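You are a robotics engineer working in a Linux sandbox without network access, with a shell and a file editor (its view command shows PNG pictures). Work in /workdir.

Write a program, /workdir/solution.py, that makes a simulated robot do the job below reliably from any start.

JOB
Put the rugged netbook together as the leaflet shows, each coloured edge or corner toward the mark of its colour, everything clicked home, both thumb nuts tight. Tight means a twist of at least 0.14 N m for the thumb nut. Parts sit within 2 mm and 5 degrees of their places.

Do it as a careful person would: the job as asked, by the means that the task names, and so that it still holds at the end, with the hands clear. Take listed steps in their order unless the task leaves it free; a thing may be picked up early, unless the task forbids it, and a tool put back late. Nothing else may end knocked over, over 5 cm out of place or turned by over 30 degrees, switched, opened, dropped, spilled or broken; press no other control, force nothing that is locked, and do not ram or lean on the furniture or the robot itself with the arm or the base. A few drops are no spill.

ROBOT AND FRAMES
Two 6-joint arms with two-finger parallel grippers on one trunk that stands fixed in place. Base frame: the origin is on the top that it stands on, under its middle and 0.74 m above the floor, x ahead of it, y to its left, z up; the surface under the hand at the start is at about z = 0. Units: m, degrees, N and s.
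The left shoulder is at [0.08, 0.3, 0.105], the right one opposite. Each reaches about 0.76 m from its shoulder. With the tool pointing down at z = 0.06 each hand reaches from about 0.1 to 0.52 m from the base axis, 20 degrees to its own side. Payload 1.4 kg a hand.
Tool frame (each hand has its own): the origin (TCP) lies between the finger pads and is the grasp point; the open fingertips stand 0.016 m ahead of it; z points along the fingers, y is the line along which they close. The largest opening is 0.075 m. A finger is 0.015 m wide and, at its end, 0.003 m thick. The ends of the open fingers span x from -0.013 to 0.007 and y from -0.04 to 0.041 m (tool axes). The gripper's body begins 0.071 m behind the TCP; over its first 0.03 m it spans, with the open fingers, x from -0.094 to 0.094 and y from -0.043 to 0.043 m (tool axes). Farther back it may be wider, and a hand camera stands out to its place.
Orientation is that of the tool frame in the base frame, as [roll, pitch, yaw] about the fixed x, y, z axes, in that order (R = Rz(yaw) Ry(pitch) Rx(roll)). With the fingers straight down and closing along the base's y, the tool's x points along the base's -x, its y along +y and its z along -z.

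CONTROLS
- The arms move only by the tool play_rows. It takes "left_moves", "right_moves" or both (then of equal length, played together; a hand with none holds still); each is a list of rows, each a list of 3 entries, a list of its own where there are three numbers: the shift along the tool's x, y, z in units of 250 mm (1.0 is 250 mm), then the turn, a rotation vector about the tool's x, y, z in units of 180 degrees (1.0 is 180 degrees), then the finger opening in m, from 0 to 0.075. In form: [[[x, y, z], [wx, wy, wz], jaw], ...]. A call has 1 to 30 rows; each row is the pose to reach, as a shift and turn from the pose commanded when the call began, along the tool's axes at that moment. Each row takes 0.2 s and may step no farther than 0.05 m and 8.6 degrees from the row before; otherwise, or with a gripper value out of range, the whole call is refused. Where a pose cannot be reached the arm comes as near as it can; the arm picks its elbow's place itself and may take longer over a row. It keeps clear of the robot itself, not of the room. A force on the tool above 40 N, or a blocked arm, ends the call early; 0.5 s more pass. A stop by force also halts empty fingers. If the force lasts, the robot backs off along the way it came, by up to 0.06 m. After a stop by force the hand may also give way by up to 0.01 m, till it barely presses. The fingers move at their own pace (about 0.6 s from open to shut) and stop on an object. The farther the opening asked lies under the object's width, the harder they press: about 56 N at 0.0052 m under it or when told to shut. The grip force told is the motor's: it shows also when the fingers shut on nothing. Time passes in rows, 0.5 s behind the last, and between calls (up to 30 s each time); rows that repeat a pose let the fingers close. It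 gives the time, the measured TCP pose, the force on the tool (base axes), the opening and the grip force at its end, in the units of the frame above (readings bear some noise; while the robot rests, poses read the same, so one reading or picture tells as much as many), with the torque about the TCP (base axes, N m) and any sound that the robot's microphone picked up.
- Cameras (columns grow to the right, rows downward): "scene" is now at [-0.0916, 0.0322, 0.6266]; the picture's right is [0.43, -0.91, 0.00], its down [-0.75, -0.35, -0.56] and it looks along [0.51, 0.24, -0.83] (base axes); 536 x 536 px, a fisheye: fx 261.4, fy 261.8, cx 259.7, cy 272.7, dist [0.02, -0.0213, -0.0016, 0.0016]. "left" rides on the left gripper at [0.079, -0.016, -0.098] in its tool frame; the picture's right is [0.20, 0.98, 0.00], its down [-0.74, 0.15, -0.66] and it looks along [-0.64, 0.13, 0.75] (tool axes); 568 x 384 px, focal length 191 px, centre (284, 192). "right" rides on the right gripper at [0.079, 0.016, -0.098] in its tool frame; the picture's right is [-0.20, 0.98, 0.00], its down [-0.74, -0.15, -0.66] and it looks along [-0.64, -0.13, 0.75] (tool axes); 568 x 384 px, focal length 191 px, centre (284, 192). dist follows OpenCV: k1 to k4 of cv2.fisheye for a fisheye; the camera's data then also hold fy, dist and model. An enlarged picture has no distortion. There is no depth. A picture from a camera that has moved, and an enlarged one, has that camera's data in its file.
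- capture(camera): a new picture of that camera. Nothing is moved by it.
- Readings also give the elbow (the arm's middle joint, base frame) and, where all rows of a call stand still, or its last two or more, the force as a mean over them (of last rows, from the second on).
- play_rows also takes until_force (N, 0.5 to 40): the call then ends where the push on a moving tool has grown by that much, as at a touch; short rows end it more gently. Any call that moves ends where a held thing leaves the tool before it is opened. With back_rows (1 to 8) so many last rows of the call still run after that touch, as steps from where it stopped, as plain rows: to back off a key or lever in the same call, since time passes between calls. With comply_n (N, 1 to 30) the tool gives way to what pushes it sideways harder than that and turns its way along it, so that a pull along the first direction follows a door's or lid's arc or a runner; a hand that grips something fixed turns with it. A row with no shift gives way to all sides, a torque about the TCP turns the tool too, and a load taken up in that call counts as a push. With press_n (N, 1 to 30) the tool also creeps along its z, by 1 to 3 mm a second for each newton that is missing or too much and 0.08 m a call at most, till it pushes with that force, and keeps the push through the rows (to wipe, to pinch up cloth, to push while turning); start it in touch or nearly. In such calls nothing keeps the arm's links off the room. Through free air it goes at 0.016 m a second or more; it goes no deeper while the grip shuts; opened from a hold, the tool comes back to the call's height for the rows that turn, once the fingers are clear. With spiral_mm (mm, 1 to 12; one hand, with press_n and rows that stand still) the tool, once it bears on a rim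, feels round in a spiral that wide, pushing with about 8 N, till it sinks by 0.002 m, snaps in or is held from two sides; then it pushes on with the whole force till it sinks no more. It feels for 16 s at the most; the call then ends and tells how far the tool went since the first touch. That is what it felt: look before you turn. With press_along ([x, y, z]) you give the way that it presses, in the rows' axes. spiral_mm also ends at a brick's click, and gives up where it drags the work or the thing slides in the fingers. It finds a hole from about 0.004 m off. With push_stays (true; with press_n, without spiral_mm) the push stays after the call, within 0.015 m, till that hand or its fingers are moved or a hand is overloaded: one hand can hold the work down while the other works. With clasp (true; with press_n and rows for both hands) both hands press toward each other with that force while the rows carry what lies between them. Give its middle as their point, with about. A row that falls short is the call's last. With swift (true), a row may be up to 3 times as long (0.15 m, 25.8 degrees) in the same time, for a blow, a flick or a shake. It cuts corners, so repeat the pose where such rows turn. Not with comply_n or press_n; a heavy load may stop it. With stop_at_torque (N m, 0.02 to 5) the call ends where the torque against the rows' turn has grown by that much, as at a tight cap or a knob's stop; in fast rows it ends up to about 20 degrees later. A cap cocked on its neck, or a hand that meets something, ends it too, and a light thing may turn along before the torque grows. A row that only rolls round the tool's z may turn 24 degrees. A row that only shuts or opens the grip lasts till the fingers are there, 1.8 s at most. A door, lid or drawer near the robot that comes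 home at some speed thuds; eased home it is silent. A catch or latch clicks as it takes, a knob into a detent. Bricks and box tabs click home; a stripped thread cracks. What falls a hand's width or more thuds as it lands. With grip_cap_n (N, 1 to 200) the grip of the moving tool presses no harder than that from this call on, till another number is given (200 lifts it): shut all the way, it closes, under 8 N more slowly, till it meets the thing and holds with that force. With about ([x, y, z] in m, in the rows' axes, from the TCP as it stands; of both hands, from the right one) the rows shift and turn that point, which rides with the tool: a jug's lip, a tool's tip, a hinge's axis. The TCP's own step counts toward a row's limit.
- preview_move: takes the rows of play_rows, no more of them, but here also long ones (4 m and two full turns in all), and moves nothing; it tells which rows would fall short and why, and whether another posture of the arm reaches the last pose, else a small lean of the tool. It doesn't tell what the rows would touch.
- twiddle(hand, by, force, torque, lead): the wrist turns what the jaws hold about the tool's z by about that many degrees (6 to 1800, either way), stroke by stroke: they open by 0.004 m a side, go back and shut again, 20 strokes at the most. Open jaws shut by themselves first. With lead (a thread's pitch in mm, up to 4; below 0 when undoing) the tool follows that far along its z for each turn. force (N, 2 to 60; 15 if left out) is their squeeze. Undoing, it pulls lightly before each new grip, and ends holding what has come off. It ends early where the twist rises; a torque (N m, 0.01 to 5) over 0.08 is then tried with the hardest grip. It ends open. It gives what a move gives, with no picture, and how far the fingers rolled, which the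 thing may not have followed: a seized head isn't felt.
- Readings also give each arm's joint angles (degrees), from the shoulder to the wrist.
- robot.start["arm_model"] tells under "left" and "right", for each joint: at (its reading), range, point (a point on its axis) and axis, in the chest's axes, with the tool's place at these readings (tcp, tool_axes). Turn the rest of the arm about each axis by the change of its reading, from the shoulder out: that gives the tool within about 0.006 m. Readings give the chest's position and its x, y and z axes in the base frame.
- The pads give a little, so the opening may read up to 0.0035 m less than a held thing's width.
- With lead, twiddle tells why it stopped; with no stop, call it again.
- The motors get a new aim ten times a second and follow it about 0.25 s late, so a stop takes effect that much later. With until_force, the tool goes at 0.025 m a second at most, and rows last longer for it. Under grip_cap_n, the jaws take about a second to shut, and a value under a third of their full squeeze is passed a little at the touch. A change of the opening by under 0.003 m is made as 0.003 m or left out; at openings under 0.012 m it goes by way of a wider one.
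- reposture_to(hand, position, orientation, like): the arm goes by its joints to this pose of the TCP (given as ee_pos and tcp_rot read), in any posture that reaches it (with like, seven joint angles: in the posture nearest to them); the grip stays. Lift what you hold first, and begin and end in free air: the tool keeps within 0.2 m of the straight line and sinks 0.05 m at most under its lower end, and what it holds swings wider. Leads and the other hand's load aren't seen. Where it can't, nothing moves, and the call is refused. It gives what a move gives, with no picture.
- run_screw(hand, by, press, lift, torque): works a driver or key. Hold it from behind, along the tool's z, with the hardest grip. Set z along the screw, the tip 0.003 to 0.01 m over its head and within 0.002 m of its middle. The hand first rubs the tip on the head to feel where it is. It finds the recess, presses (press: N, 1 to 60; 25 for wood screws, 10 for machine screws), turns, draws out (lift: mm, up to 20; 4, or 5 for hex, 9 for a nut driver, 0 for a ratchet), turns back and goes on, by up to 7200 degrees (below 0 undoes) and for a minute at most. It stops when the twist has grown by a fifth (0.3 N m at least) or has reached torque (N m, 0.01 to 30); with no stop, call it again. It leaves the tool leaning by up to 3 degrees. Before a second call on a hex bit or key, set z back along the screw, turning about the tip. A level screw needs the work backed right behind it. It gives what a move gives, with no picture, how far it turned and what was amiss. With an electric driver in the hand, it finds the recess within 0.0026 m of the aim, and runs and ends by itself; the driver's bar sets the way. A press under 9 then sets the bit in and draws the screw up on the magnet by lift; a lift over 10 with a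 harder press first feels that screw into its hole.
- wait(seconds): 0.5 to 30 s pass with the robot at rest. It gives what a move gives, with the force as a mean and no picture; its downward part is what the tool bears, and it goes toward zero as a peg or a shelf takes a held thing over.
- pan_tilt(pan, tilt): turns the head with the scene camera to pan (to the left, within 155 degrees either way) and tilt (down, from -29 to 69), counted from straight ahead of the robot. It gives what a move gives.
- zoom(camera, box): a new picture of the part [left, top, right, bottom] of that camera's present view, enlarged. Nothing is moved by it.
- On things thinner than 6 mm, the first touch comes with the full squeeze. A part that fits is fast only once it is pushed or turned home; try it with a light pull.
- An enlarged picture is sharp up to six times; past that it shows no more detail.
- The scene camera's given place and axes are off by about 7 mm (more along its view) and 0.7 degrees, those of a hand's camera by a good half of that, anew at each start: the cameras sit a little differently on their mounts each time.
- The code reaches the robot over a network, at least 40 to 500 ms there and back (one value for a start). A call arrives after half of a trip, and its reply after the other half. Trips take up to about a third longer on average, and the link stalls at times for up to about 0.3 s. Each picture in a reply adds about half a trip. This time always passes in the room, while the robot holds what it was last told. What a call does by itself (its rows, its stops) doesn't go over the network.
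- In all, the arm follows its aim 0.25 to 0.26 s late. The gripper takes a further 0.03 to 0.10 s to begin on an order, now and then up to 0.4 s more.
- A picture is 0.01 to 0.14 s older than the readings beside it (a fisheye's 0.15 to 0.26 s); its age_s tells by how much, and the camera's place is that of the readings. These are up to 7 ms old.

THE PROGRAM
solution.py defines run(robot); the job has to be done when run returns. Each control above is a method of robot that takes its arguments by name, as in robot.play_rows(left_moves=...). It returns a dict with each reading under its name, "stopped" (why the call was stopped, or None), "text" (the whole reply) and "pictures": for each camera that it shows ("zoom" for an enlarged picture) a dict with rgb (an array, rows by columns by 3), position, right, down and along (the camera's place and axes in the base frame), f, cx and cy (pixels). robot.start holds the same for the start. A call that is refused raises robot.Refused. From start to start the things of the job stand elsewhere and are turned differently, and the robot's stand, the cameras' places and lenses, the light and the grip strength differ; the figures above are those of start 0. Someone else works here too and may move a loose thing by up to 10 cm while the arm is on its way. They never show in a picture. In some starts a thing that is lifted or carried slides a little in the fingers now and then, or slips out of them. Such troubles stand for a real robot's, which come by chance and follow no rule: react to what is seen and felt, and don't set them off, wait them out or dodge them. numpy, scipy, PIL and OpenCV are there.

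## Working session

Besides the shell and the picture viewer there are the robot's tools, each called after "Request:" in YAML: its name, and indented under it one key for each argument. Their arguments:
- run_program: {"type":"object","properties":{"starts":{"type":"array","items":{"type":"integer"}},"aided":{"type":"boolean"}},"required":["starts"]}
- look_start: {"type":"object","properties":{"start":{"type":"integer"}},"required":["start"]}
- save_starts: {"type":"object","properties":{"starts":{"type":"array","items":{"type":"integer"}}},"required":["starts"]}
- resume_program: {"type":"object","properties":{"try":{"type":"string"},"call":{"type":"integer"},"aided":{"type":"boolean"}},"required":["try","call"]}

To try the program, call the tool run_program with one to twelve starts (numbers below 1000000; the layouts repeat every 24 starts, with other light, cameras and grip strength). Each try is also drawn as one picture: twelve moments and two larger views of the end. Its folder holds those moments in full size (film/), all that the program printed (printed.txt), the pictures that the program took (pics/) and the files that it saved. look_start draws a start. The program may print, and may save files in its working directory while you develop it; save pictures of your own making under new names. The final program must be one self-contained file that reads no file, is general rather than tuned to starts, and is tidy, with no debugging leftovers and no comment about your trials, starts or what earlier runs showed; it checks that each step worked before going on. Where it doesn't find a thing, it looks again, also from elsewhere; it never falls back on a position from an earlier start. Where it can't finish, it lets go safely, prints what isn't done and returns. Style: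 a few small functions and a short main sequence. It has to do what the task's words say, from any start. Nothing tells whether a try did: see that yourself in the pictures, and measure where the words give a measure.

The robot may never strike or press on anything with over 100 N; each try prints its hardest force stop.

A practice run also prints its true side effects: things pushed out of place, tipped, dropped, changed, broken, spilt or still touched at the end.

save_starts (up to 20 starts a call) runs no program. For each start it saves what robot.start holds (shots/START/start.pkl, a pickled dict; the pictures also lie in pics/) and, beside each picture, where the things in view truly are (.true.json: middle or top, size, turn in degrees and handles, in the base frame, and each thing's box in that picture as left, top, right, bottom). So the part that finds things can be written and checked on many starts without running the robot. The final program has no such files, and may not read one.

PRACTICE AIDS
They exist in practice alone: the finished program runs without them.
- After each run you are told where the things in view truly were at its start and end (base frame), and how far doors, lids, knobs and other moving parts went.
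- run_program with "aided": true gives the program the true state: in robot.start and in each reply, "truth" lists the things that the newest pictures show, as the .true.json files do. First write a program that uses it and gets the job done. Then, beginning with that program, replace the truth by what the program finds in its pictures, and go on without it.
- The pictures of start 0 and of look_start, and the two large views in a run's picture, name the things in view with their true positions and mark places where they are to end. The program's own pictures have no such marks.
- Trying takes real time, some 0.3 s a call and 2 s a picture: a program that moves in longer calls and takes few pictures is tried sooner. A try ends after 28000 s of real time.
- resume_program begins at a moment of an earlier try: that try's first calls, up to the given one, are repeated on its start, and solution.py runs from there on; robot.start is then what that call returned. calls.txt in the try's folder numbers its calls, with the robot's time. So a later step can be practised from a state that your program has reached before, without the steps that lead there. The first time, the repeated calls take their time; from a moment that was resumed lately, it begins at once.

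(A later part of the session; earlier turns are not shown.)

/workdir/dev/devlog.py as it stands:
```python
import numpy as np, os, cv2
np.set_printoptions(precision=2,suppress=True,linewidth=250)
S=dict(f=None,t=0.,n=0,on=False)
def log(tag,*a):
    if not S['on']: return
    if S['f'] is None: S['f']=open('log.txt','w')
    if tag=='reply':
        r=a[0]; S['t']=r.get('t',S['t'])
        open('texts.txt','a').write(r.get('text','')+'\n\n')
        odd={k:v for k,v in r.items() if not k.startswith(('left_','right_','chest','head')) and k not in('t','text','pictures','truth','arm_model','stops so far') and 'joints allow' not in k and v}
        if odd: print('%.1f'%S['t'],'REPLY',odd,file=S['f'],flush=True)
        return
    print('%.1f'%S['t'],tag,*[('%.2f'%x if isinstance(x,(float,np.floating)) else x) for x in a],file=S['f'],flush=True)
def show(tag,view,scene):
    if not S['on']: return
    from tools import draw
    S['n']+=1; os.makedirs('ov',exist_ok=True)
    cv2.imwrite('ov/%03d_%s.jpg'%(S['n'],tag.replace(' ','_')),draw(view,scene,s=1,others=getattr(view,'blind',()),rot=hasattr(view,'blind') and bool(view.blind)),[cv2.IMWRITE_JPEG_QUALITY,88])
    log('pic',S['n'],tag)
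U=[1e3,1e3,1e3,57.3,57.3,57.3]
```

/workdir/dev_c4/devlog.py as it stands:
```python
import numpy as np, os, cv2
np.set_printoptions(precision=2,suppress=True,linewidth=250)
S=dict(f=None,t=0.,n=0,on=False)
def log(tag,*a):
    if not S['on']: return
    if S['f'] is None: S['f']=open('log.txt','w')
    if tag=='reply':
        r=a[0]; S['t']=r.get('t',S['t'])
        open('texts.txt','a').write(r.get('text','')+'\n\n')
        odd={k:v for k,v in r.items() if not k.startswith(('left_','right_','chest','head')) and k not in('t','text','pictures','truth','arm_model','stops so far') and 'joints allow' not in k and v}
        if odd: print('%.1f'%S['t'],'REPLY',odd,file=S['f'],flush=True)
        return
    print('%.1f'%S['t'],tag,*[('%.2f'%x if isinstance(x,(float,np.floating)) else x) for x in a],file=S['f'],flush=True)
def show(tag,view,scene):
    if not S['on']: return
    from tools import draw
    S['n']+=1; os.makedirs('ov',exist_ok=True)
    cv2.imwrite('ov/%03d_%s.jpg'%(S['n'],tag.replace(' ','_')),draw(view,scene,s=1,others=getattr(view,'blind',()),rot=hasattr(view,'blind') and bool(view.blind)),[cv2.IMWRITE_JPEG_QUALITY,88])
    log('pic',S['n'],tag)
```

```bash
cd /workdir/dev && cat survey.py t_survey.py
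```

```text
from scipy.optimize import least_squares
from plan import *


# ---------------------------------------------------------------- the state of the job

class Part:
    def __init__(self, kind, place):
        self.kind, self.shape, self.place = kind, SHAPES[kind], place


class Job:
    """The arms, the furniture, the netbook with what is in it so far, and the parts that are still loose."""

    def __init__(self, robot):
        self.robot, self.furniture, self.head = robot, [(STANDS, np.eye(4))], np.eye(4)
        self.arms = [Arm(robot, side, self.furniture) for side in ('left', 'right')]
        self.netbook, self.built, self.mat, self.loose, self.todo = None, NETBOOK, None, [], SEATS[:]

    def things(self, but=None):
        """All that lies on the bench, as (shape, pose) pairs."""
        return [(self.built, self.netbook), (FOAM, self.mat), *[(p.shape, p.place) for p in self.loose if p is not but]]

    def lacking(self, kind):
        return sum(seat.kind == kind for seat in self.todo) - sum(part.kind == kind for part in self.loose)

    def use(self, arm):
        """Clears the way for this arm; for None, both arms are parked."""
        for other in self.arms:
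            if other is not arm:
                other.park()
        if arm:
            arm.drift = np.eye(4)
        return arm

    def finish(self, seat, part):
        blocks = [(apply(seat.place, lower), apply(seat.place, upper), *rest) for lower, upper, *rest in part.shape.blocks]
        self.built = Shape(self.built.blocks + blocks, 2 * MM)
        self.loose.remove(part)
        self.todo = [other for other in self.todo if other is not seat]


def seen_from(view, things):
    return [*view.blind, *[(shape, inv(view.place) @ place) for shape, place in things]]


# ---------------------------------------------------------------- calibration

def find_fingers(arm):
    """Finds where the camera sits relative to the fingertips; returns the share of their edges that were seen."""
    arm.mount = arm.told_mount
    view, guess = arm.look([arm.hand()[:3, 3] + 0.012 * UP], 0.04), inv(arm.mount)
    fits = [fit([view], fingers(arm.width), guess, spread(5, 0.4), reaches=(6, 4, 3, 2, 1, 0.6), start=guess @ pose(shift))
            for shift in product((-8 * MM, -3 * MM, 3 * MM, 8 * MM), repeat=3)]
    tips, share, _ = max(fits, key=lambda found: found[1])
    arm.mount = inv(tips)
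    log('fingers', share, arm.mount[:3, 3] * 1e3)
    return share


def viewpoints(arm, netbook, count):
    """Varied postures from which the camera overlooks the netbook."""
    found = []
    for x, y, yaw, lean in product(np.arange(0.18, 0.39, 0.04), np.arange(-0.24, 0.25, 0.04), range(-180, 180, 30), (0, -15)):
        hand = flat(x, netbook[1, 3] + y, 0.08, yaw) @ pose(rotation=turn([0, np.radians(lean), 0]))
        seen, angles = apply(inv(hand @ arm.mount), netbook[:3, 3]), arm.solve(hand)
        if (arm.chain.room(angles) > 3 and seen[2] > 0.85 * np.linalg.norm(seen) and arm.inward * hand[1, 3] < 0.1
                and ball_gap(arm.balls(angles), arm.furniture) > 0.02):
            found.append((seen[2], angles))
    nearest = min(distance for distance, _ in found)
    found = np.array([angles for distance, angles in found if distance < nearest + 0.1])
    chosen = [found[np.abs(found - arm.ready).max(1).argmin()]]
    while len(chosen) < count:
        gaps = np.linalg.norm((found[:, None] - chosen) * [1, 1.5, 1.5, 2, 2, 0.6], axis=2).min(1)
        chosen.append(found[gaps.argmax()])
    return sorted(chosen, key=lambda angles: angles[5])


def sight_netbook(job, view, radius, yaws):
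    """Finds the netbook in a view whose place is known only roughly: its pose there, share and covariance."""
    for drop in (0, 0.012, -0.012):
        _, guess = search(view, job.built, inv(view.place) @ job.netbook @ flat(z=drop), radius, yaws, view.blind)
        found = fit([view], job.built, guess, spread(10, 3), view.blind, reaches=(10, 8, 6, 4, 2, 1, 1))
        if found[1] > 0.75:
            break
    log('sight', found[1])
    return found


def calibrate(job):
    """Looks at the netbook from several postures, and fits the joints' errors and the netbook's place to that."""
    sightings, rough = [], job.netbook
    for arm in job.arms:
        for angles in viewpoints(job.use(arm), rough, 4):
            arm.travel(angles)
            found = sight_netbook(job, arm.look(), 0.05, range(-9, 10, 3))
            sightings += [(arm, arm.angles, *found)] * bool(found[1] > 0.65)
        if sum(sighting[0] is arm for sighting in sightings) < 2:
            raise Mishap(f"the {arm.side} camera doesn't see the netbook")

    def adopt(values):
        for arm, errors in zip(job.arms, values[3:].reshape(2, 2, 6)):
            arm.offsets, arm.gains = errors[0] * np.radians(1.5), 1 + errors[1] * 0.012
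        job.netbook = rough @ flat(*values[:2] * 0.03, 0, values[2] * 3)

    def misses(values):
        adopt(values)
        return np.concatenate([values, *[
            np.linalg.solve(np.linalg.cholesky(covariance + np.diag(spread(0.4, 0.12) ** 2)),
                            between(seen, inv(arm.hand(angles) @ arm.mount) @ job.netbook))
            for arm, angles, seen, _, covariance in sightings]])

    adopt(least_squares(misses, np.zeros(27), loss='soft_l1', f_scale=2, max_nfev=25).x)
    log('N', job.netbook[:3, 3] * 1e3, yaw_of(job.netbook), between(rough, job.netbook) * U)


# ---------------------------------------------------------------- surveying the bench

TILES = [(-53, 48), (-16, 42), (23, 43), (59, 48), (27, 69), (-25, 69)]


def head_look(job, pan, tilt, half=90):
    """An enlarged picture of the middle of the scene camera's view."""
    job.robot.pan_tilt(pan=float(pan), tilt=float(tilt))
    job.robot.wait(seconds=0.5)
    x, y = (job.robot.start['pictures']['scene'][key] for key in ('cx', 'cy'))
    view = View(*job.robot.zoom(camera='scene', box=[x - half, y - half, x + half, y + half])['pictures'].values())
    view.place, view.blind = view.told @ job.head, []
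    return view


def head_sighting(job, radius, yaws):
    """Aims the scene camera at the netbook; returns the view and the netbook's pose in it."""
    x, y, z = job.netbook[:3, 3] - [-0.08, 0, 0.63]
    view = head_look(job, np.degrees(np.arctan2(y, x)), np.degrees(np.arctan2(-z, np.hypot(x, y))), 60 + 300 * radius)
    seen, share, _ = sight_netbook(job, view, radius, yaws)
    if share < 0.5:
        raise Mishap("the netbook isn't seen")
    return view, seen


def find_netbook(job, radius):
    view, seen = head_sighting(job, radius, range(-32, 33, 4))
    found = view.place @ seen
    job.netbook = flat(*found[:2, 3], BOARD_HEIGHT, yaw_of(found))


def patches(grid, mask, rows, columns):
    """The grid's points in each sizeable patch that is left when the mask is opened by such a rectangle."""
    opened = cv2.morphologyEx(mask.astype(np.uint8), cv2.MORPH_OPEN, np.ones((rows, columns)), borderValue=0)
    labels = cv2.connectedComponents(opened)[1]
    found = [grid[labels == k] for k, size in enumerate(np.bincount(labels.ravel())) if k and size > 600]
    if not found:
        raise Mishap("the bench isn't made out")
    return found


def find_furniture(job, views):
    """Finds the bench's edges with what stands beyond them, the leaflet and the pink mat."""
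    grid = plane_grid(flat(0.42, 0.05), (0.46, 0.82), 4 * MM, 0)
    rgb, nearness = np.zeros(grid.shape, np.float32), np.zeros(grid.shape[:2])
    for view in views:
        points = apply(inv(view.place), grid)
        central = unit(points)[..., 2] * view.holds(view.pixels(points))
        better = central > nearness
        rgb[better], nearness[better] = view.colours(view.pixels(points))[better], central[better]
    found = cv2.medianBlur(balanced(rgb, nearness > 0), 5)
    blue, pink = near_hue(found, BLUE, 0.17) & (nearness > 0), near_hue(found, PINK, 0.14)
    bench = np.concatenate(patches(grid, blue, 5, 5))
    (_, right, _), (far, left, _) = np.percentile(bench, [0.05, 99.95], axis=0) / MM
    rest = ~blue & (grid[..., 0] < far * MM) & (grid[..., 1] > right * MM) & (grid[..., 1] < left * MM)
    sheet = max(patches(grid, rest, 81, 21), key=lambda points: points[:, 0].max())
    edge = sheet[sheet[:, 0] < sheet[:, 0].min() + 0.03]
    (x, y), _, yaw = cv2.minAreaRect(max(patches(grid, pink, 3, 3), key=len)[:, :2].astype(np.float32))
    job.mat = flat(x, y, 0, (yaw + 45) % 90 - 45)
    room = Shape([slab(*sides, -50, top, GREY, False) for *sides, top in [
        (-200, 1000, -1000, right - 20, 900), (far + 15, 1000, -1000, 1000, 900), (-200, 1000, left + 60, 1000, 300),
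        (-200, 1000, -1000, right, 3), (far, 1000, -1000, 1000, 3), (-200, 1000, left, 1000, 3), (-400, -60, -1000, 1000, 3)]])
    job.furniture[1:] = [(room, np.eye(4)), (LEAFLET, flat(sheet[:, 0].min(), edge[:, 1].mean()))]
    log('furniture', far, left, right, job.furniture[2][1][:2, 3] * 1e3, job.mat[:2, 3] * 1e3, yaw_of(job.mat))


def blots(view, hidden):
    """The middle, length and breadth of each patch on the bench that differs from the mats."""
    grid = plane_grid(inv(view.place) @ flat(0.36, 0.07), (0.42, 0.72), 2 * MM, 6 * MM)
    found, _ = rectify(view, grid, seen_from(view, hidden))
    mask = cv2.morphologyEx((np.linalg.norm(found, axis=2) > 0.22).astype(np.uint8), cv2.MORPH_CLOSE, np.ones((2, 2)))
    for outline in cv2.findContours(mask, cv2.RETR_EXTERNAL, cv2.CHAIN_APPROX_SIMPLE)[0]:
        (column, row), sides, _ = cv2.minAreaRect(outline)
        if cv2.contourArea(outline) > 15 and min(sides) > 3:
            yield flat(0.36, 0.07) @ flat(*(np.array([column, row]) - np.array(grid.shape[1::-1]) // 2) * 2 * MM), \
                np.sort(sides) * 2 * MM


def identify(job, view, kind, middle, radius, hidden):
    """Fits a part of this kind near the middle of a blot; returns it with a rating, which is 0 where it doesn't fit."""
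    shape, others, (turns, _, perch, *_) = SHAPES[kind], seen_from(view, hidden), KINDS[kind]
    on_mat = ball_gap(np.r_[middle[:3, 3], 0][None], [(PINK_MAT, job.mat)]) < 0
    guess = inv(view.place) @ middle @ flat(z=perch * MM if on_mat else 0)
    _, guess = search(view, shape, guess, radius, range(0, 360 // turns if turns < 3 else 1, 10), others)
    place, share, _ = fit([view], shape, guess, spread((5, 5, 0.1), (0.1, 0.1, 5)), others, reaches=(6, 4, 3, 2))
    alike, _ = search(view, shape, place, 2 * MM, [0], others)
    log('cand', kind, float(alike), share, (view.place @ place)[:2, 3] * 1e3, yaw_of(view.place @ place))
    rating = alike + share / 2 - 0.2 * (on_mat != (perch > 5))
    return rating * (alike > 0.6 and share > 0.45), Part(kind, view.place @ place)


def find_parts(job, views):
    """Adds the lacking parts that the views show on the bench: first those that lie free, then those that don't."""
    for free in (True, False):
        hidden, found = [*job.furniture, (HULL, job.netbook), *job.things()[2:]], []
        wanted = {kind: np.sort(np.ptp(SHAPES[kind].corners, axis=0)[:2]) for kind in SHAPES if job.lacking(kind) > 0}
        for view in views if wanted else []:
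            for middle, sides in blots(view, hidden):
                nearness = [unit(apply(inv(other.place), middle[:3, 3]))[2] for other in (view, *views)]
                for kind, size in wanted.items():
                    fitting = (sides > 0.7 * size).all() and (sides < 1.1 * size + 0.018).all()
                    if fitting and nearness[0] > max(nearness) - 0.02 if free else (sides > 0.4 * size).all():
                        found.append(identify(job, view, kind, middle, abs(sides[1] - size[1]) / 2 + 0.012, hidden))
        for rating, part in sorted(found, key=lambda pair: -pair[0]):
            taken = ball_gap(np.r_[part.place[:3, 3], 0.008][None], job.things()[1:]) < 0
            if rating > 0.9 and job.lacking(part.kind) > 0 and not taken:
                job.loose.append(part)
                log('found', part.kind, rating, part.place[:3, 3] * 1e3, yaw_of(part.place))
import sys,time
from truth import *
from survey import *
import devlog
from tools import draw
from stitch import gam
devlog.S['on']=True; devlog.S['f']=open('/workdir/tmp/a.txt','w')
run=sys.argv[1]; st=int(run.split('start')[-1])
job=Job(Fake(st%24)); V=[View(t) for t in pickle.load(open(run+'/tiles.pkl','rb'))]
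for v in V: v.place,v.blind=v.told,[]
job.netbook=pickle.load(open('/workdir/tmp/nets.pkl','rb'))[st%24]; job.netbook[2,3]=BOARD_HEIGHT
best=max([(sight_netbook(job,v,.04,range(-4,5,2)),v) for v in (V[1],V[2],V[5],V[4])],key=lambda f:f[0][1]-1e6*np.trace(f[0][2][:3,:3])*.01); f=best[1].place@best[0][0]; job.netbook=flat(*f[:2,3],BOARD_HEIGHT,yaw_of(f))
t=time.time(); find_furniture(job,V); find_parts(job,V); print('time',time.time()-t,'lacking',[(k,job.lacking(k)) for k in SHAPES if job.lacking(k)])
T=parts(st)
for p in job.loose:
    d=[(np.linalg.norm(P[:2,3]-p.place[:2,3]),P) for k,P in T if k==p.kind]
    e,P=min(d,key=lambda x:x[0]) if d else (9,None)
    print(p.kind[:5],'%.0f/%.0f'%(e*1e3,(yaw_of(inv(P)@p.place)+180/KINDS[p.kind].turns)%(360/KINDS[p.kind].turns)-180/KINDS[p.kind].turns) if e<.04 else '?%s'%(p.place[:2,3]*1e3).round(),end='; ')
print()
ims=[]
for v in V:
    im=gam(v.rgb.astype(np.uint8),1.3)[:,:,::-1].copy()
    for sh,P in [*job.furniture,(HULL,job.netbook),(PINK_MAT,job.mat),*job.things()[1:]]:
        for lo,up,*_ in sh.blocks:
            for a,b in [*zip(up,np.roll(up,1,0)),*zip(lo,np.roll(lo,1,0))]:
                q=apply(inv(v.place)@P,np.linspace(a,b,30)); q=q[q[:,2]>.05]
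                if len(q)>1: cv2.polylines(im,[v.pixels(q).round().astype(np.int32)],False,(0,255,255) if sh in SHAPES.values() else (255,0,255),1)
    ims.append(im)
cv2.imwrite('../tmp/m0.png',np.vstack([np.hstack([ims[i] for i in r]) for r in ((3,2,1),(5,4,0))]))
```

```bash
cd /workdir/dev && cat work.py exp5.py
```

```text
from calib import *
U = [1e3, 1e3, 1e3, 57.3, 57.3, 57.3]


# ---------------------------------------------------------------- the state of the job

class Part:
    def __init__(self, kind, place):
        self.kind, self.shape, self.place = kind, SHAPES[kind], place


class Job:
    """The arms, the netbook with what is in it so far, and the parts that are still loose."""

    def __init__(self, robot):
        self.robot, self.arms = robot, [Arm(robot, side) for side in ('left', 'right')]
        self.netbook, self.built, self.loose, self.furniture = None, NETBOOK, [], [(BENCH, np.eye(4))]

    def obstacles(self, but=None):
        return [*self.furniture, (self.built, self.netbook), *[(p.shape, p.place) for p in self.loose if p is not but]]

    def use(self, arm):
        """Clears the way for this arm."""
        for other in self.arms:
            if other is not arm:
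                other.park()
        return arm

    def add(self, seat):
        blocks = [(apply(seat.place, lower), apply(seat.place, upper), *rest) for lower, upper, *rest in SHAPES[seat.kind].blocks]
        self.built = Shape(self.built.blocks + blocks, 2 * MM)


# ---------------------------------------------------------------- looking closely

def locate(arm, part, radius=0.0):
    """Finds the part by the hand's camera, within radius of where it is thought to lie."""
    view = arm.look(apply(part.place, part.shape.corners), radius + 0.008)
    guess, round_part = inv(view.place) @ part.place, KINDS[part.kind].turns > 2
    if radius:
        yaws = [0] if round_part else range(-12, 13, 4) if radius < 0.05 else range(0, 360, 6)
        likeness, guess = search([view], part.shape, guess, radius, yaws, view.blind)
        log('search', part.kind, radius, float(likeness))
        if likeness < 0.6:
            show('nofind', view, [(part.shape, guess)])
            return False
    doubt = spread((5, 5, 3), (3, 3, 4) if part.kind == 'heat sink' else (0.7, 0.7, 0.01 if round_part else 4))
    place, share, _ = fit([view], part.shape, guess, doubt, view.blind, reaches=(3, 2, 1, 0.6))
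    log('locate', part.kind, share, between(part.place, view.place @ place) * [1e3, 1e3, 1e3, 57.3, 57.3, 57.3], (view.place @ place)[:3, 3] * 1e3)
    show('locate', view, [(part.shape, place)])
    if share > 0.45:
        part.place = view.place @ place
    return share > 0.45


def register(job, arm, view, doubt, others=()):
    """Corrects the arm's idea of where its hand is by what the view shows of the netbook."""
    guess = inv(view.place) @ job.netbook
    place, share, _ = fit([view], job.built, guess, spread(doubt, doubt / 6), [*view.blind, *others],
                          reaches=(doubt + 2, doubt / 2 + 1.5, 1.5, 1))
    log('register', share, between(guess, place) * U)
    if share < 0.5:
        show('noreg', view, [(job.built, place)])
        raise Mishap("the netbook isn't seen where it stood")
    arm.drift = job.netbook @ inv(view.place @ place) @ arm.drift
    view.place = arm.hand() @ arm.mount


def regauge(job, arm, view, kind, grasp, reach):
    """The grasp as the view shows it, since the part may have slid between the fingers."""
    closing = np.abs(grasp[:3, 1]) > 0.7
    doubt = spread(np.where(closing, 0.3, reach / 2), np.where(closing, reach, 0.3) * [1, 1, 0.01 if KINDS[kind].turns > 2 else 1])
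    behind = [(job.built, inv(view.place) @ job.netbook)]
    place, share, _ = fit([view], SHAPES[kind], inv(grasp @ arm.mount), doubt, view.blind + behind,
                          reaches=(reach, 0.6 * reach, 1, 0.6, 0.6))
    log('regauge', share, between(inv(grasp @ arm.mount), place) * U)
    show('held', view, [(SHAPES[kind], place), *behind])
    if share < 0.35:
        raise Mishap(f"the {kind} isn't seen between the fingers")
    return inv(arm.mount @ place)


def survey_hand(job, arm, kind, grasp, thorough):
    """Looks at the netbook and at the part that the hand holds over it; returns the grasp."""
    held, corners = [(SHAPES[kind], inv(grasp @ arm.mount))], apply(arm.hand(), arm.load)
    view = arm.look(corners, 0.2 if thorough else 0.05)
    register(job, arm, view, 5 if thorough else 1.2, held)
    return regauge(job, arm, arm.look(corners, 0.008) if thorough else view, kind, grasp, 5 if thorough else 1.5)


# ---------------------------------------------------------------- moving parts

def settle(arm, goal, rise, tolerance, lever):
    """Corrects the posture until the shoulder alone would lower the hand to the goal; returns how far it was off."""
    errors = []
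    for attempt in range(14):
        landing = arm.swung(arm.angles, goal[2, 3])
        miss = np.r_[goal[:3, 3] - arm.hand(landing)[:3, 3], turn_of(goal @ inv(arm.hand(landing)))]
        error = np.linalg.norm(miss[:2]) + abs(miss[5]) * lever * MM
        above, tilt = arm.hand()[2, 3] - goal[2, 3], np.degrees(np.linalg.norm(miss[3:5]))
        errors.append(error + max(above - 2 * rise, 0))
        log('align', attempt, miss * U, 'above', above * 1e3)
        if error > 5 * MM or tilt > 1.5 + attempt / 10 or not 0.45 * rise < above < 2 * rise:
            arm.follow([arm.swung(arm.reach(goal), goal[2, 3] + rise)])
        elif error > tolerance * (1 + attempt / 8):
            steps = np.linalg.solve(arm.chain.jacobian(landing)[np.ix_([2, 0, 1, 5], [1, 3, 4, 5])], miss[[2, 0, 1, 5]])
            arm.follow([arm.angles + np.r_[0, 0, 0, steps[1:]]])
        else:
            return errors[0]
    raise Mishap(f"the {arm.side} hand doesn't settle")


def descend(arm, height):
    """Lowers the hand to within a millimetre of this height, unless something is in the way."""
    aim = height - 0.4 * MM
    for _ in range(3):
        arm.lower(aim)
        excess = arm.hand()[2, 3] - height
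        if excess < 0.8 * MM:
            break
        aim -= min(0.8 * excess, 2 * MM)


def take(arm, part, grasp, width):
    """From above the part, brings the fingers round it and shuts them; returns the grasp as it came about."""
    rise = part.shape.corners[:, 2].max() - grasp[2, 3] + 0.007
    arm.jaw = min(width + 0.01, WIDE)
    for _ in range(3):
        if settle(arm, part.place @ grasp, rise, 1.2 * MM, width / MM / 2) < 4 * MM:
            break
        if not locate(arm, part):
            raise Mishap(f'the {part.kind} is no longer seen')
    descend(arm, (part.place @ grasp)[2, 3])
    slip = between(grasp, inv(part.place) @ arm.hand())
    arm.grip(0.0, rests=2)
    log('gripped', slip * U, arm.width * 1e3, width * 1e3, arm.reply[arm.side + '_grip_force'])
    if not -5 * MM < arm.width - width < 1.5 * MM:
        raise Mishap(f"the fingers didn't close on the {part.kind} as they should")
    return nudge(grasp, slip * [1, 0, 1, 0, 1, 0])


def pick(job, part, hold):
    """Goes to the part, takes it and lifts it; returns the grasp."""
    arm = hold.arm
    arm.jaw, arm.drift = min(hold.width + 0.024, WIDE), np.eye(4)
    part.place = hold.hand @ inv(hold.grasp)
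    arm.travel(arm.swung(arm.reach(hold.hand), hold.hand[2, 3] + 0.04))
    if not locate(arm, part, 0.04):
        raise Mishap(f"the {part.kind} isn't where it lay")
    grasp = take(arm, part, hold.grasp, hold.width)
    arm.load = apply(inv(grasp), part.shape.corners)
    arm.lower(arm.hand()[2, 3] + 0.02, rests=0)
    return grasp


def wiggle(arm):
    """Shakes the wrist a little, to help a part that rests on the edge of its guides to slide in."""
    ways = np.array([[1, 0, 1], [0, 1, -1], [-1, 0, 1], [0, -1, -1], [0.5, 0, 0.5], [0, 0.5, 0], [0, 0, 0]])
    arm.send([arm.command + np.r_[0, 0, 0, way * (arm.play[3:] + 0.02)] for way in ways for _ in range(2)], rests=1)


def insert(job, seat, hold, grasp):
    """Carries the held part to its seat and sets it in, trying again till it is seen to lie within its guides."""
    arm, kind = hold.arm, KINDS[seat.kind]
    place = flat(z=kind.proud * MM) @ hold.hand @ inv(hold.grasp)
    depth = job.netbook[2, 3] + seat.entry - place[2, 3]
    entry = flat(z=depth) @ place
    arm.travel(arm.swung(arm.reach(entry @ grasp), (entry @ grasp)[2, 3] + 0.025))
    for attempt in range(6):
        for look in range(4):
            grasp = survey_hand(job, arm, seat.kind, grasp, look == 0)
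            if settle(arm, entry @ grasp, 0.008, 0.6 * MM, kind.lever) < 2.5 * MM and look:
                break
        level = (place @ grasp)[2, 3]
        arm.lower(level + depth - 5 * MM)
        log('touch', (arm.hand()[2, 3] - level) * 1e3, 'depth', depth * 1e3)
        if arm.hand()[2, 3] > level + max(depth - 2.5 * MM, 1.2 * MM):
            wiggle(arm)
            log('wiggled', (arm.hand()[2, 3] - level) * 1e3)
        if depth > 4 * MM and arm.hand()[2, 3] < level + depth - 1.5 * MM:
            arm.lower(level - 3 * MM)
        grasp = survey_hand(job, arm, seat.kind, grasp, False)
        off = between(place, arm.hand() @ inv(grasp))
        log('SEATED', attempt, off * U)
        if off[2] < max(1.5 * MM, depth / 3) and np.linalg.norm(off[:2]) < 1.5 * MM:
            return grasp
        arm.lower(level + depth + 0.012)
    raise Mishap(f"the {seat.kind} doesn't go into its seat")


def release(arm, width, rise=0.02):
    arm.grip(width + 4 * MM, rests=2)
    arm.load = np.zeros((0, 3))
    arm.lower(arm.hand()[2, 3] + rise, rests=1)


def push_home(job, seat, last, force=37):
    """Presses on the middle of the seated part with the shut fingertips."""
    top = job.netbook @ seat.place @ flat(z=PUSH_HEIGHTS.get(seat.kind, 0) * MM or SHAPES[seat.kind].corners[:, 2].max())
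    options = holds(job.arms, 'fingertips', top, job.obstacles(), 0, 3 * MM, near=last).values()
    hold = min(options, key=lambda hold: hold.strain)
    arm = job.use(hold.arm)
    arm.jaw = 0.0
    log('push', arm.side, np.degrees(arm.solve(hold.hand) - arm.angles), hold.strain)
    if np.abs(between(arm.hand(), hold.hand)[3:]).max() > 0.2 or arm is not last:
        arm.travel(arm.swung(arm.reach(hold.hand), top[2, 3] + 0.02))
        register(job, arm, arm.look(), 5)
    settle(arm, hold.hand, 0.01, 1.5 * MM, 0)
    arm.lower(top[2, 3] - 3 * MM)
    before = arm.hand()[2, 3] - top[2, 3]
    arm.press(force)
    log('PUSHED', before * 1e3, (arm.hand()[2, 3] - top[2, 3]) * 1e3, between(hold.hand, arm.hand()) * U)
    arm.lower(top[2, 3] + 0.02, rests=1)
    return arm


PUSH_HEIGHTS = {'heat sink': 6}


def stroke_for(arms, place):
    """The arm that can turn a nut at this place the farthest, and the hand's poses for that clockwise stroke."""
    grasp, runs = next(grasp for grasp, _, lean in grasps('nut') if lean == 0), []
    hands = np.array([place @ flat(yaw=-yaw) @ grasp for yaw in range(0, 720, 5)])
    for arm in arms:
        room = np.minimum(arm.chain.room(arm.solve(hands)), arm.chain.room(arm.solve(flat(z=0.015) @ hands)))
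        ends = np.flatnonzero(np.diff(np.r_[0, room > 4, 0])).reshape(-1, 2)
        runs += [(arm, hands[first:last]) for first, last in ends]
    return *max(runs, key=lambda run: len(run[1])), grasp


def twist(arm, axis, angle, drop, **options):
    """Turns the hand clockwise by this many degrees about an upright axis, sinking as it goes."""
    pivot, hand = flat(*axis[:2]), arm.hand()
    shares = np.linspace(0, 1, int(abs(angle) / 7) + 2)[1:]
    arm.follow([arm.solve(pivot @ flat(z=-drop * share, yaw=-angle * share) @ inv(pivot) @ hand) for share in shares], free=False, **options)
import sys; sys.path.insert(0,'/workdir/dev')
from work import *
import devlog,os,pickle,truth,traceback
def setup(robot,count=4):
    devlog.S['on']=True
    st=int(os.getcwd().split('start')[-1]); job=Job(robot); N=pickle.load(open('/workdir/tmp/nets.pkl','rb'))[st%24]; N[2,3]=BOARD_HEIGHT
    for A in job.arms: log('fingers',find_fingers(A),A.mount[:3,3]*1e3)
    S=[]
    for A,B in zip(job.arms,job.arms[::-1]):
        B.park()
        for H in viewpoints(A,N,count):
            A.travel(H); S.append(sight_netbook(A,N)); log('sight',S[-1][3])
    job.netbook=N=calibrate(job.arms,N,S); log('N',N[:3,3]*1e3,yaw_of(N))
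    job.loose=[Part(k,P) for k,P in truth.parts(st)]
    return job,st
def check(job,A,seat,tag):
    P=Part(seat.kind,job.netbook@seat.place); place=P.place
    register(job,A,A.look(),2); locate(A,P); log('CHECK',tag,between(place,P.place)*U); return P
def pull(job,A,seat,P):
    H=holds([A],seat.kind,P.place,job.obstacles(),3*MM,lift=1*MM,near=A)
    if seat.kind=='battery':
        g=flat(z=17.5*MM); H={k:Hold(abs(A.solve(P.place@flat(yaw=k)@g)-A.angles).max(),A,P.place@flat(yaw=k)@g,flat(yaw=k)@g,.0474) for k in (0,180)}
    h=min(H.values(),key=lambda h:np.nan_to_num(h.strain,nan=99)); P.place=h.hand@inv(h.grasp); A.grip(h.width+.006)
    if np.abs(between(A.hand(),h.hand)[3:]).max()>.2:
        A.travel(A.swung(A.reach(h.hand),h.hand[2,3]+.025)); locate(A,P)
    settle(A,P.place@h.grasp,.012,.8*MM,h.width/MM/2); descend(A,(P.place@h.grasp)[2,3]); A.grip(0.,rests=2)
    z=A.hand()[2,3]; out=[]
    for d in (.004,.007,.011):
        A.lower(z+d); out.append('%.1f %s'%((A.hand()[2,3]-z)*1e3,A.reply[A.side+'_mean force']))
        if A.hand()[2,3]-z>.0025+d/10: break
    log('PULL',A.width*1e3,*out)
    v=A.look(apply(P.place,P.shape.corners),.02); show('pull',v,[(P.shape,inv(v.place)@P.place)])
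    A.lower(z-.003); release(A,h.width)
def screw(job,seat,n):
    P=Part('nut',job.netbook@seat.place@flat(z=.004)); A,hands,g=stroke_for(job.arms,P.place); job.use(A); span=5*(len(hands)-1); log('STROKE',A.side,span)
    for k in range(12):
        A.jaw=.032; P.place=flat(*P.place[:3,3])@pose(rotation=hands[0][:3,:3]); first=P.place@g
        A.travel(A.swung(A.reach(first),first[2,3]+.018)) if k==0 else None
        if k==0: register(job,A,A.look(),5)
        register(job,A,A.look(),2); locate(A,P); log('NUT',k,between(job.netbook@seat.place,P.place)[:3]*1e3)
        low=between(job.netbook@seat.place,P.place)[2]<.0008
        A.grip(.03,rests=1,grip_cap_n=14)
        got=take(A,P,g,.0196); axis=(A.hand()@inv(got))[:3,3]
        for part in range(3):
            twist(A,axis,span/3,.001,rests=2); r=A.reply
            log('TWIST',np.degrees(A.command-A.angles),r[A.side+'_torque'],r[A.side+'_mean force'],A.width*1e3,r[A.side+'_grip_force'],(A.hand()[2,3]-(job.netbook@seat.place)[2,3])*1e3)
        A.grip(.03,rests=2); A.lower(A.hand()[2,3]+.012,rests=1); twist(A,axis,-span,0)
        if low: n-=1
        if n==0: break
    A.grip(.03,rests=1,grip_cap_n=200); P.place=flat(*P.place[:3,3])@pose(rotation=hands[0][:3,:3]); locate(A,P); got=take(A,P,g,.0196); axis=(A.hand()@inv(got))[:3,3]
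    for T in (.1,.2,.3,.3,.3,.45,.45,.6,.6,.8,.8,1.,1.):
        a0=A.angles; J=A.chain.jacobian(a0); load=J[5]*-T/STIFFNESS
        A.send([a0+A.sag+load+np.r_[0,0,0,0,0,-A.play[5]]],rests=4); r=A.reply
        log('TORQUE',T,np.degrees(A.angles-a0),r[A.side+'_torque'],A.width*1e3)
    A.send([A.angles+A.sag]); release(A,.022)
def one(job,seat):
    cands=[p for p in job.loose if p.kind==seat.kind]
    ends=holds(job.arms,seat.kind,job.netbook@seat.place,job.obstacles(),3*MM,lift=(KINDS[seat.kind].proud+2.3)*MM)
    prs=[(easiest(holds(job.arms,seat.kind,part.place,job.obstacles(part),8*MM),ends),part) for part in cands]
    prs=[p for p in prs if p[0]]
    if not prs: log('NO PLAN',seat.kind,len(ends)); return
    (a,b),part=min(prs,key=lambda p:p[0][0].strain+p[0][1].strain)
    A=job.use(a.arm); log('=====',seat.kind,A.side,a.width*1e3,'lean',np.degrees(np.arccos(min(1,b.hand[2,2]))))
    g=pick(job,part,a); job.loose.remove(part)
    insert(job,seat,b,g); release(A,a.width)
    P=check(job,A,seat,'released')
    if seat.kind=='nut': screw(job,seat,2)
    else:
        A=push_home(job,seat,A); A.grip(min(a.width+.01,WIDE)); P=check(job,A,seat,'pushed'); pull(job,A,seat,P)
    job.add(seat)
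def run(robot):
    job,st=setup(robot)
    for seat in {8:SEATS[:4]+SEATS[15:16],1:SEATS[4:8],0:SEATS[8:9]+SEATS[10:12]+SEATS[16:18],18:SEATS[12:14]}[st]:
        try: one(job,seat)
        except Mishap as e: log('MISHAP',e)
        except Exception: log('CRASH',traceback.format_exc())
        for A in job.arms:
            if A.hand()[2,3]<.05: A.grip(min(A.width+.01,WIDE)); A.lower(A.hand()[2,3]+.03); A.load=np.zeros((0,3))
    for A in job.arms: A.park()
```

```bash
cd /workdir/dev && cat truth.py tools.py t_mos.py exp6.py && time python t_survey.py ../runs/018_start0 && grep -c cand ../tmp/a.txt && grep found ../tmp/a.txt
```

```text
import sys; sys.path.insert(0,'/workdir/dev')
from shapes import *
import json,glob,pickle
NAMES={'processor':'processor','blower fan':'fan','copper heat sink':'heat sink','slim disk':'disk','charging inlet':'inlet','speaker':'speaker','service cover':'cover','spring clip':'clip','blue memory board':'memory','wireless card':'wireless card','coin cell':'coin cell','netbook battery':'battery','rubber foot':'foot','thumb nut':'nut'}
def convert(t):
    k=NAMES[t['name']]; c=t['centre']; z=max(t['foot_top_z'][0],0)
    P=flat(c[0],c[1],z,t['yaw'])
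    if k=='clip': P=P@flat(yaw=30.26)
    if k=='heat sink': P=flat(c[0],c[1],max(c[2]-.003,0.),t['yaw'])@flat(.0363,.015)
    return k,P
def parts(st):
    T={}
    for f in glob.glob(f'/workdir/shots/{st%24}/pics/*.true.json'):
        for t in json.load(open(f))['things']: T[(t['name'],tuple(t['centre']))]=t
    return [convert(t) for t in T.values()]
class Fake:
    def __init__(s,st): s.start=pickle.load(open(f'/workdir/shots/{st}/start.pkl','rb'))
import sys; sys.path.insert(0,'/workdir/dev')
from vis import *
import pickle, json, glob
from stitch import load, gam
def draw(view,scene,backdrop=(np.nan,)*3,s=2,others=(),rot=True):
    im=cv2.resize(gam(np.clip(view.rgb,0,255)),None,fx=s,fy=s,interpolation=cv2.INTER_CUBIC)[:,:,::-1].copy()
    for k,(sh,pl) in enumerate(scene):
        idx,n,ch=expected_edges(view,sh,pl,[x for j,x in enumerate(scene) if j!=k]+list(others),backdrop,3000)
        px=(view.pixels(apply(pl,sh.edges[idx,:3]))+.5)*s-.5
        for p in px: cv2.circle(im,tuple(int(v) for v in np.round(p*16)),12,[(255,0,255),(0,255,255),(255,255,0)][k%3],-1,cv2.LINE_AA,4)
    return im[::-1,::-1].copy() if rot else im
def fit_params(build,p0,data,reaches=(2,1,.6,.5),backdrop=(np.nan,)*3,sig=3.,free_pose=None,spacing=1.0137*MM,quiet=False):
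    """build(p)->prisms; data: list of [views, place, others, guess]; joint fit of parameters (mm) and, optionally, poses"""
    names=list(p0); p=dict(p0); n=len(names); N=n+(6*len(data) if free_pose is not None else 0)
    for reach in reaches:
        cache={}
        def shape_for(arg):
            if arg not in cache:
                bl=(lambda p:build(p)) if arg is None else (lambda p:build(p,arg))
                sh=Shape(bl(p),spacing); dP=[]
                for k in names:
                    for eps in (1e-4,-1e-4):
                        s2=Shape(bl({**p,k:p[k]+eps}),spacing)
                        if len(s2.edges)==len(sh.edges) and np.abs(s2.edges[:,:3]-sh.edges[:,:3]).max()<1e-5: break
                    else: raise Exception(k)
                    dP.append((s2.edges[:,:3]-sh.edges[:,:3])/eps)
                cache[arg]=sh,np.array(dP)
            return cache[arg]
        J=[];O=[];W=[];S=[]
        for di,(views,place,others,_) in enumerate(data):
            for v in views:
                sh,dP=shape_for(getattr(v,'arg',None))
                idx,nr,ch=expected_edges(v,sh,place,others,backdrop,2500)
                if len(idx)<2: continue
                pts=sh.edges[idx,:3]; seen=apply(place,pts); span=max(2,int(round(reach*MM*v.f/np.median(seen[:,2]))))
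                o,w=edge_candidates(v,v.pixels(seen),nr,ch,span); sl=edge_slopes(v,place,pts,nr)
                j=np.zeros((len(idx),N)); j[:,:n]=np.einsum('kij,ij->ik',dP[:,idx],sl[:,:3])
                if free_pose is not None: j[:,n+6*di:n+6*di+6]=sl
                J.append(j);O.append(o);W.append(w);S.append(np.full(len(idx),span))
        J,O,W,S=map(np.concatenate,(J,O,W,S))
        sg=np.array([sig.get(k,3.) if isinstance(sig,dict) else sig for k in names])
        prior=np.diag(np.r_[sg**-2.,np.tile(free_pose**-2.,len(data)) if free_pose is not None else []])
        back=np.r_[[p0[k]-p[k] for k in names],np.concatenate([between(d[1],d[3]) for d in data]) if free_pose is not None else []]
        step=np.zeros(N)
        for width in np.geomspace(.6,.15,8):
            m=O-(J@step)[:,None]; sc=np.maximum(width*S,.8)[:,None]; b=W/(1+(m/sc)**2)**2; pk=b.argmax(1)[:,None]
            w=np.take_along_axis(b,pk,1)[:,0]/(4*sc[:,0]**2); H=prior+(J.T*w)@J
            step=np.linalg.solve(H,prior@back+J.T@(w*np.take_along_axis(O,pk,1)[:,0]))
        for i,k in enumerate(names): p[k]+=step[i]
        if free_pose is not None:
            for di,d in enumerate(data): d[1]=nudge(d[1],step[n+6*di:n+6*di+6])
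    sd=np.sqrt(np.diag(np.linalg.inv(H)))
    if not quiet: print(' '.join(f'{k}={p[k]:.2f}'+('' if sd[i]<.15 else f'(±{sd[i]:.1f})') for i,k in enumerate(names)),'| share %.2f n %d'%(np.mean(((np.abs(m)<1.3)&(W>.1)).any(1)),len(W)))
    return p
def groups(run):
    """pictures of a run, grouped by camera pose"""
    out=[]
    for f in sorted(glob.glob(f'{run}/pics/*.png')):
        if '/000_' in f or 'scene' in f: continue
        p=load(f); v=View(p); v.name=f
        if 'zoom' in f and out and np.abs(out[-1][0].told-v.told).max()<2e-3: out[-1].append(v)
        else: out.append([v])
    return out
import sys
from truth import *
from survey import *
rows=[]
for run in sys.argv[1:]:
    V=[View(t) for t in pickle.load(open(run+'/tiles.pkl','rb'))]
    grid = plane_grid(flat(0.42, 0.05), (0.46, 0.82), 4 * MM, 0)
    rgb, nearness = np.zeros(grid.shape, np.float32), np.zeros(grid.shape[:2])
    for view in V:
        points = apply(inv(view.told), grid)
        central = unit(points)[..., 2] * view.holds(view.pixels(points))
        better = central > nearness
        rgb[better], nearness[better] = view.colours(view.pixels(points))[better], central[better]
    found = balanced(rgb, nearness > 0)
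    blue, pink = near_hue(found, BLUE, 0.17) & (nearness > 0), near_hue(found, PINK, 0.14)
    m=np.dstack([blue*255,0*blue,pink*255]).astype(np.uint8)
    rows.append(np.hstack([rgb[...,::-1].astype(np.uint8).transpose(1,0,2)[::-1,::-1],m.transpose(1,0,2)[::-1,::-1]]))
cv2.imwrite('../tmp/m0.png',np.vstack([np.hstack(rows[i:i+2]) for i in range(0,len(rows),2)]))
import sys; sys.path.insert(0,'/workdir/dev')
from work import *
import devlog,os,pickle
def run(robot):
    devlog.S['on']=True
    st=int(os.getcwd().split('start')[-1]); job=Job(robot)
    if st==0:
        A=job.arms[0]; out=[]; A.travel(A.solve(flat(.06,.3,.07,-30)@flat(.22)))
        for r,yaw,lean,z in [(r,yaw,lean,z) for r in (.11,.14,.17,.2) for yaw in range(-100,101,25) for lean in (0,-15,-30) for z in (.035,)]:
            H=flat(.06,.3,z,-30)@flat(r)@pose(rotation=turn([0,np.radians(-lean),0]))@flat(yaw=yaw); q=A.solve(H)
            if A.chain.room(q)<1: out.append((r,yaw,lean,q,'limit')); continue
            o=A.chain.hand(A.command)@inv(HAND_IN_TOOL); m=[between(o,A.chain.hand(s)@inv(HAND_IN_TOOL)) for s in np.linspace(A.command,q,6)[1:]]
            t=robot.preview_move(left_moves=[[(k[:3]/.25).tolist(),(k[3:]/np.pi).tolist(),.075] for k in m])['text']
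            out.append((r,yaw,lean,q,t))
        pickle.dump(out,open('probe.pkl','wb'))
    for A in job.arms: A.park()
    pics=[]
    for pan,tilt in [(-53,48),(-16,42),(23,43),(59,48),(-25,69),(27,69)]:
        robot.pan_tilt(pan=pan,tilt=tilt); robot.wait(seconds=.5)
        p=robot.start['pictures']['scene']; h=90
        pics.append(robot.zoom(camera='scene',box=[p['cx']-h,p['cy']-h,p['cx']+h,p['cy']+h])['pictures']['zoom'])
    pickle.dump(pics,open('tiles.pkl','wb'))
time 53.65964126586914 lacking [('coin cell', 1), ('inlet', 1), ('cover', 1), ('foot', 1)]
fan 20/0; foot ?[147. 279.]; foot ?[543. 495.]; batte 20/0; disk 22/0; speak 19/0; foot 18/-7; nut ?[ 179. -217.]; clip 9/0; wirel 11/1; memor 9/0; proce 10/0; memor 10/0; heat  13/-3; speak ?[137. 481.]; nut ?[-49.   5.]; 
194
0.0 found fan 1.44 [470.36 273.42  -0.  ] 106.09
0.0 found foot 1.41 [146.78 278.95  -0.  ] 0.08
0.0 found foot 1.38 [542.97 494.93  -0.  ] -0.02
0.0 found battery 1.37 [400.16 466.11  -0.  ] -89.96
0.0 found disk 1.37 [482.46 407.25  -0.  ] 0.27
0.0 found speaker 1.33 [451.7  162.06  -0.  ] 124.05
0.0 found foot 1.32 [306.81 324.39  -0.  ] -0.01
0.0 found nut 1.27 [ 178.84 -217.41   -0.  ] -0.01
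0.0 found clip 1.25 [ 206.76 -268.39   -0.  ] 7.44
0.0 found wireless card 1.17 [ 174.4  -159.73    0.  ] -82.21
0.0 found memory 1.12 [ 248.55 -206.04    0.  ] -82.64
0.0 found processor 1.09 [165.63 -90.03  -0.  ] 7.22
0.0 found memory 0.99 [ 234.99 -101.25    0.  ] -82.58
0.0 found heat sink 1.30 [ 350.92 -246.52   -0.  ] 79.43
0.0 found speaker 1.06 [137.   480.94   0.  ] 84.79
0.0 found nut 1.02 [-48.71   4.57   0.  ] -0.00
real	1m0.196s
user	1m42.561s
sys	0m0.857s
```

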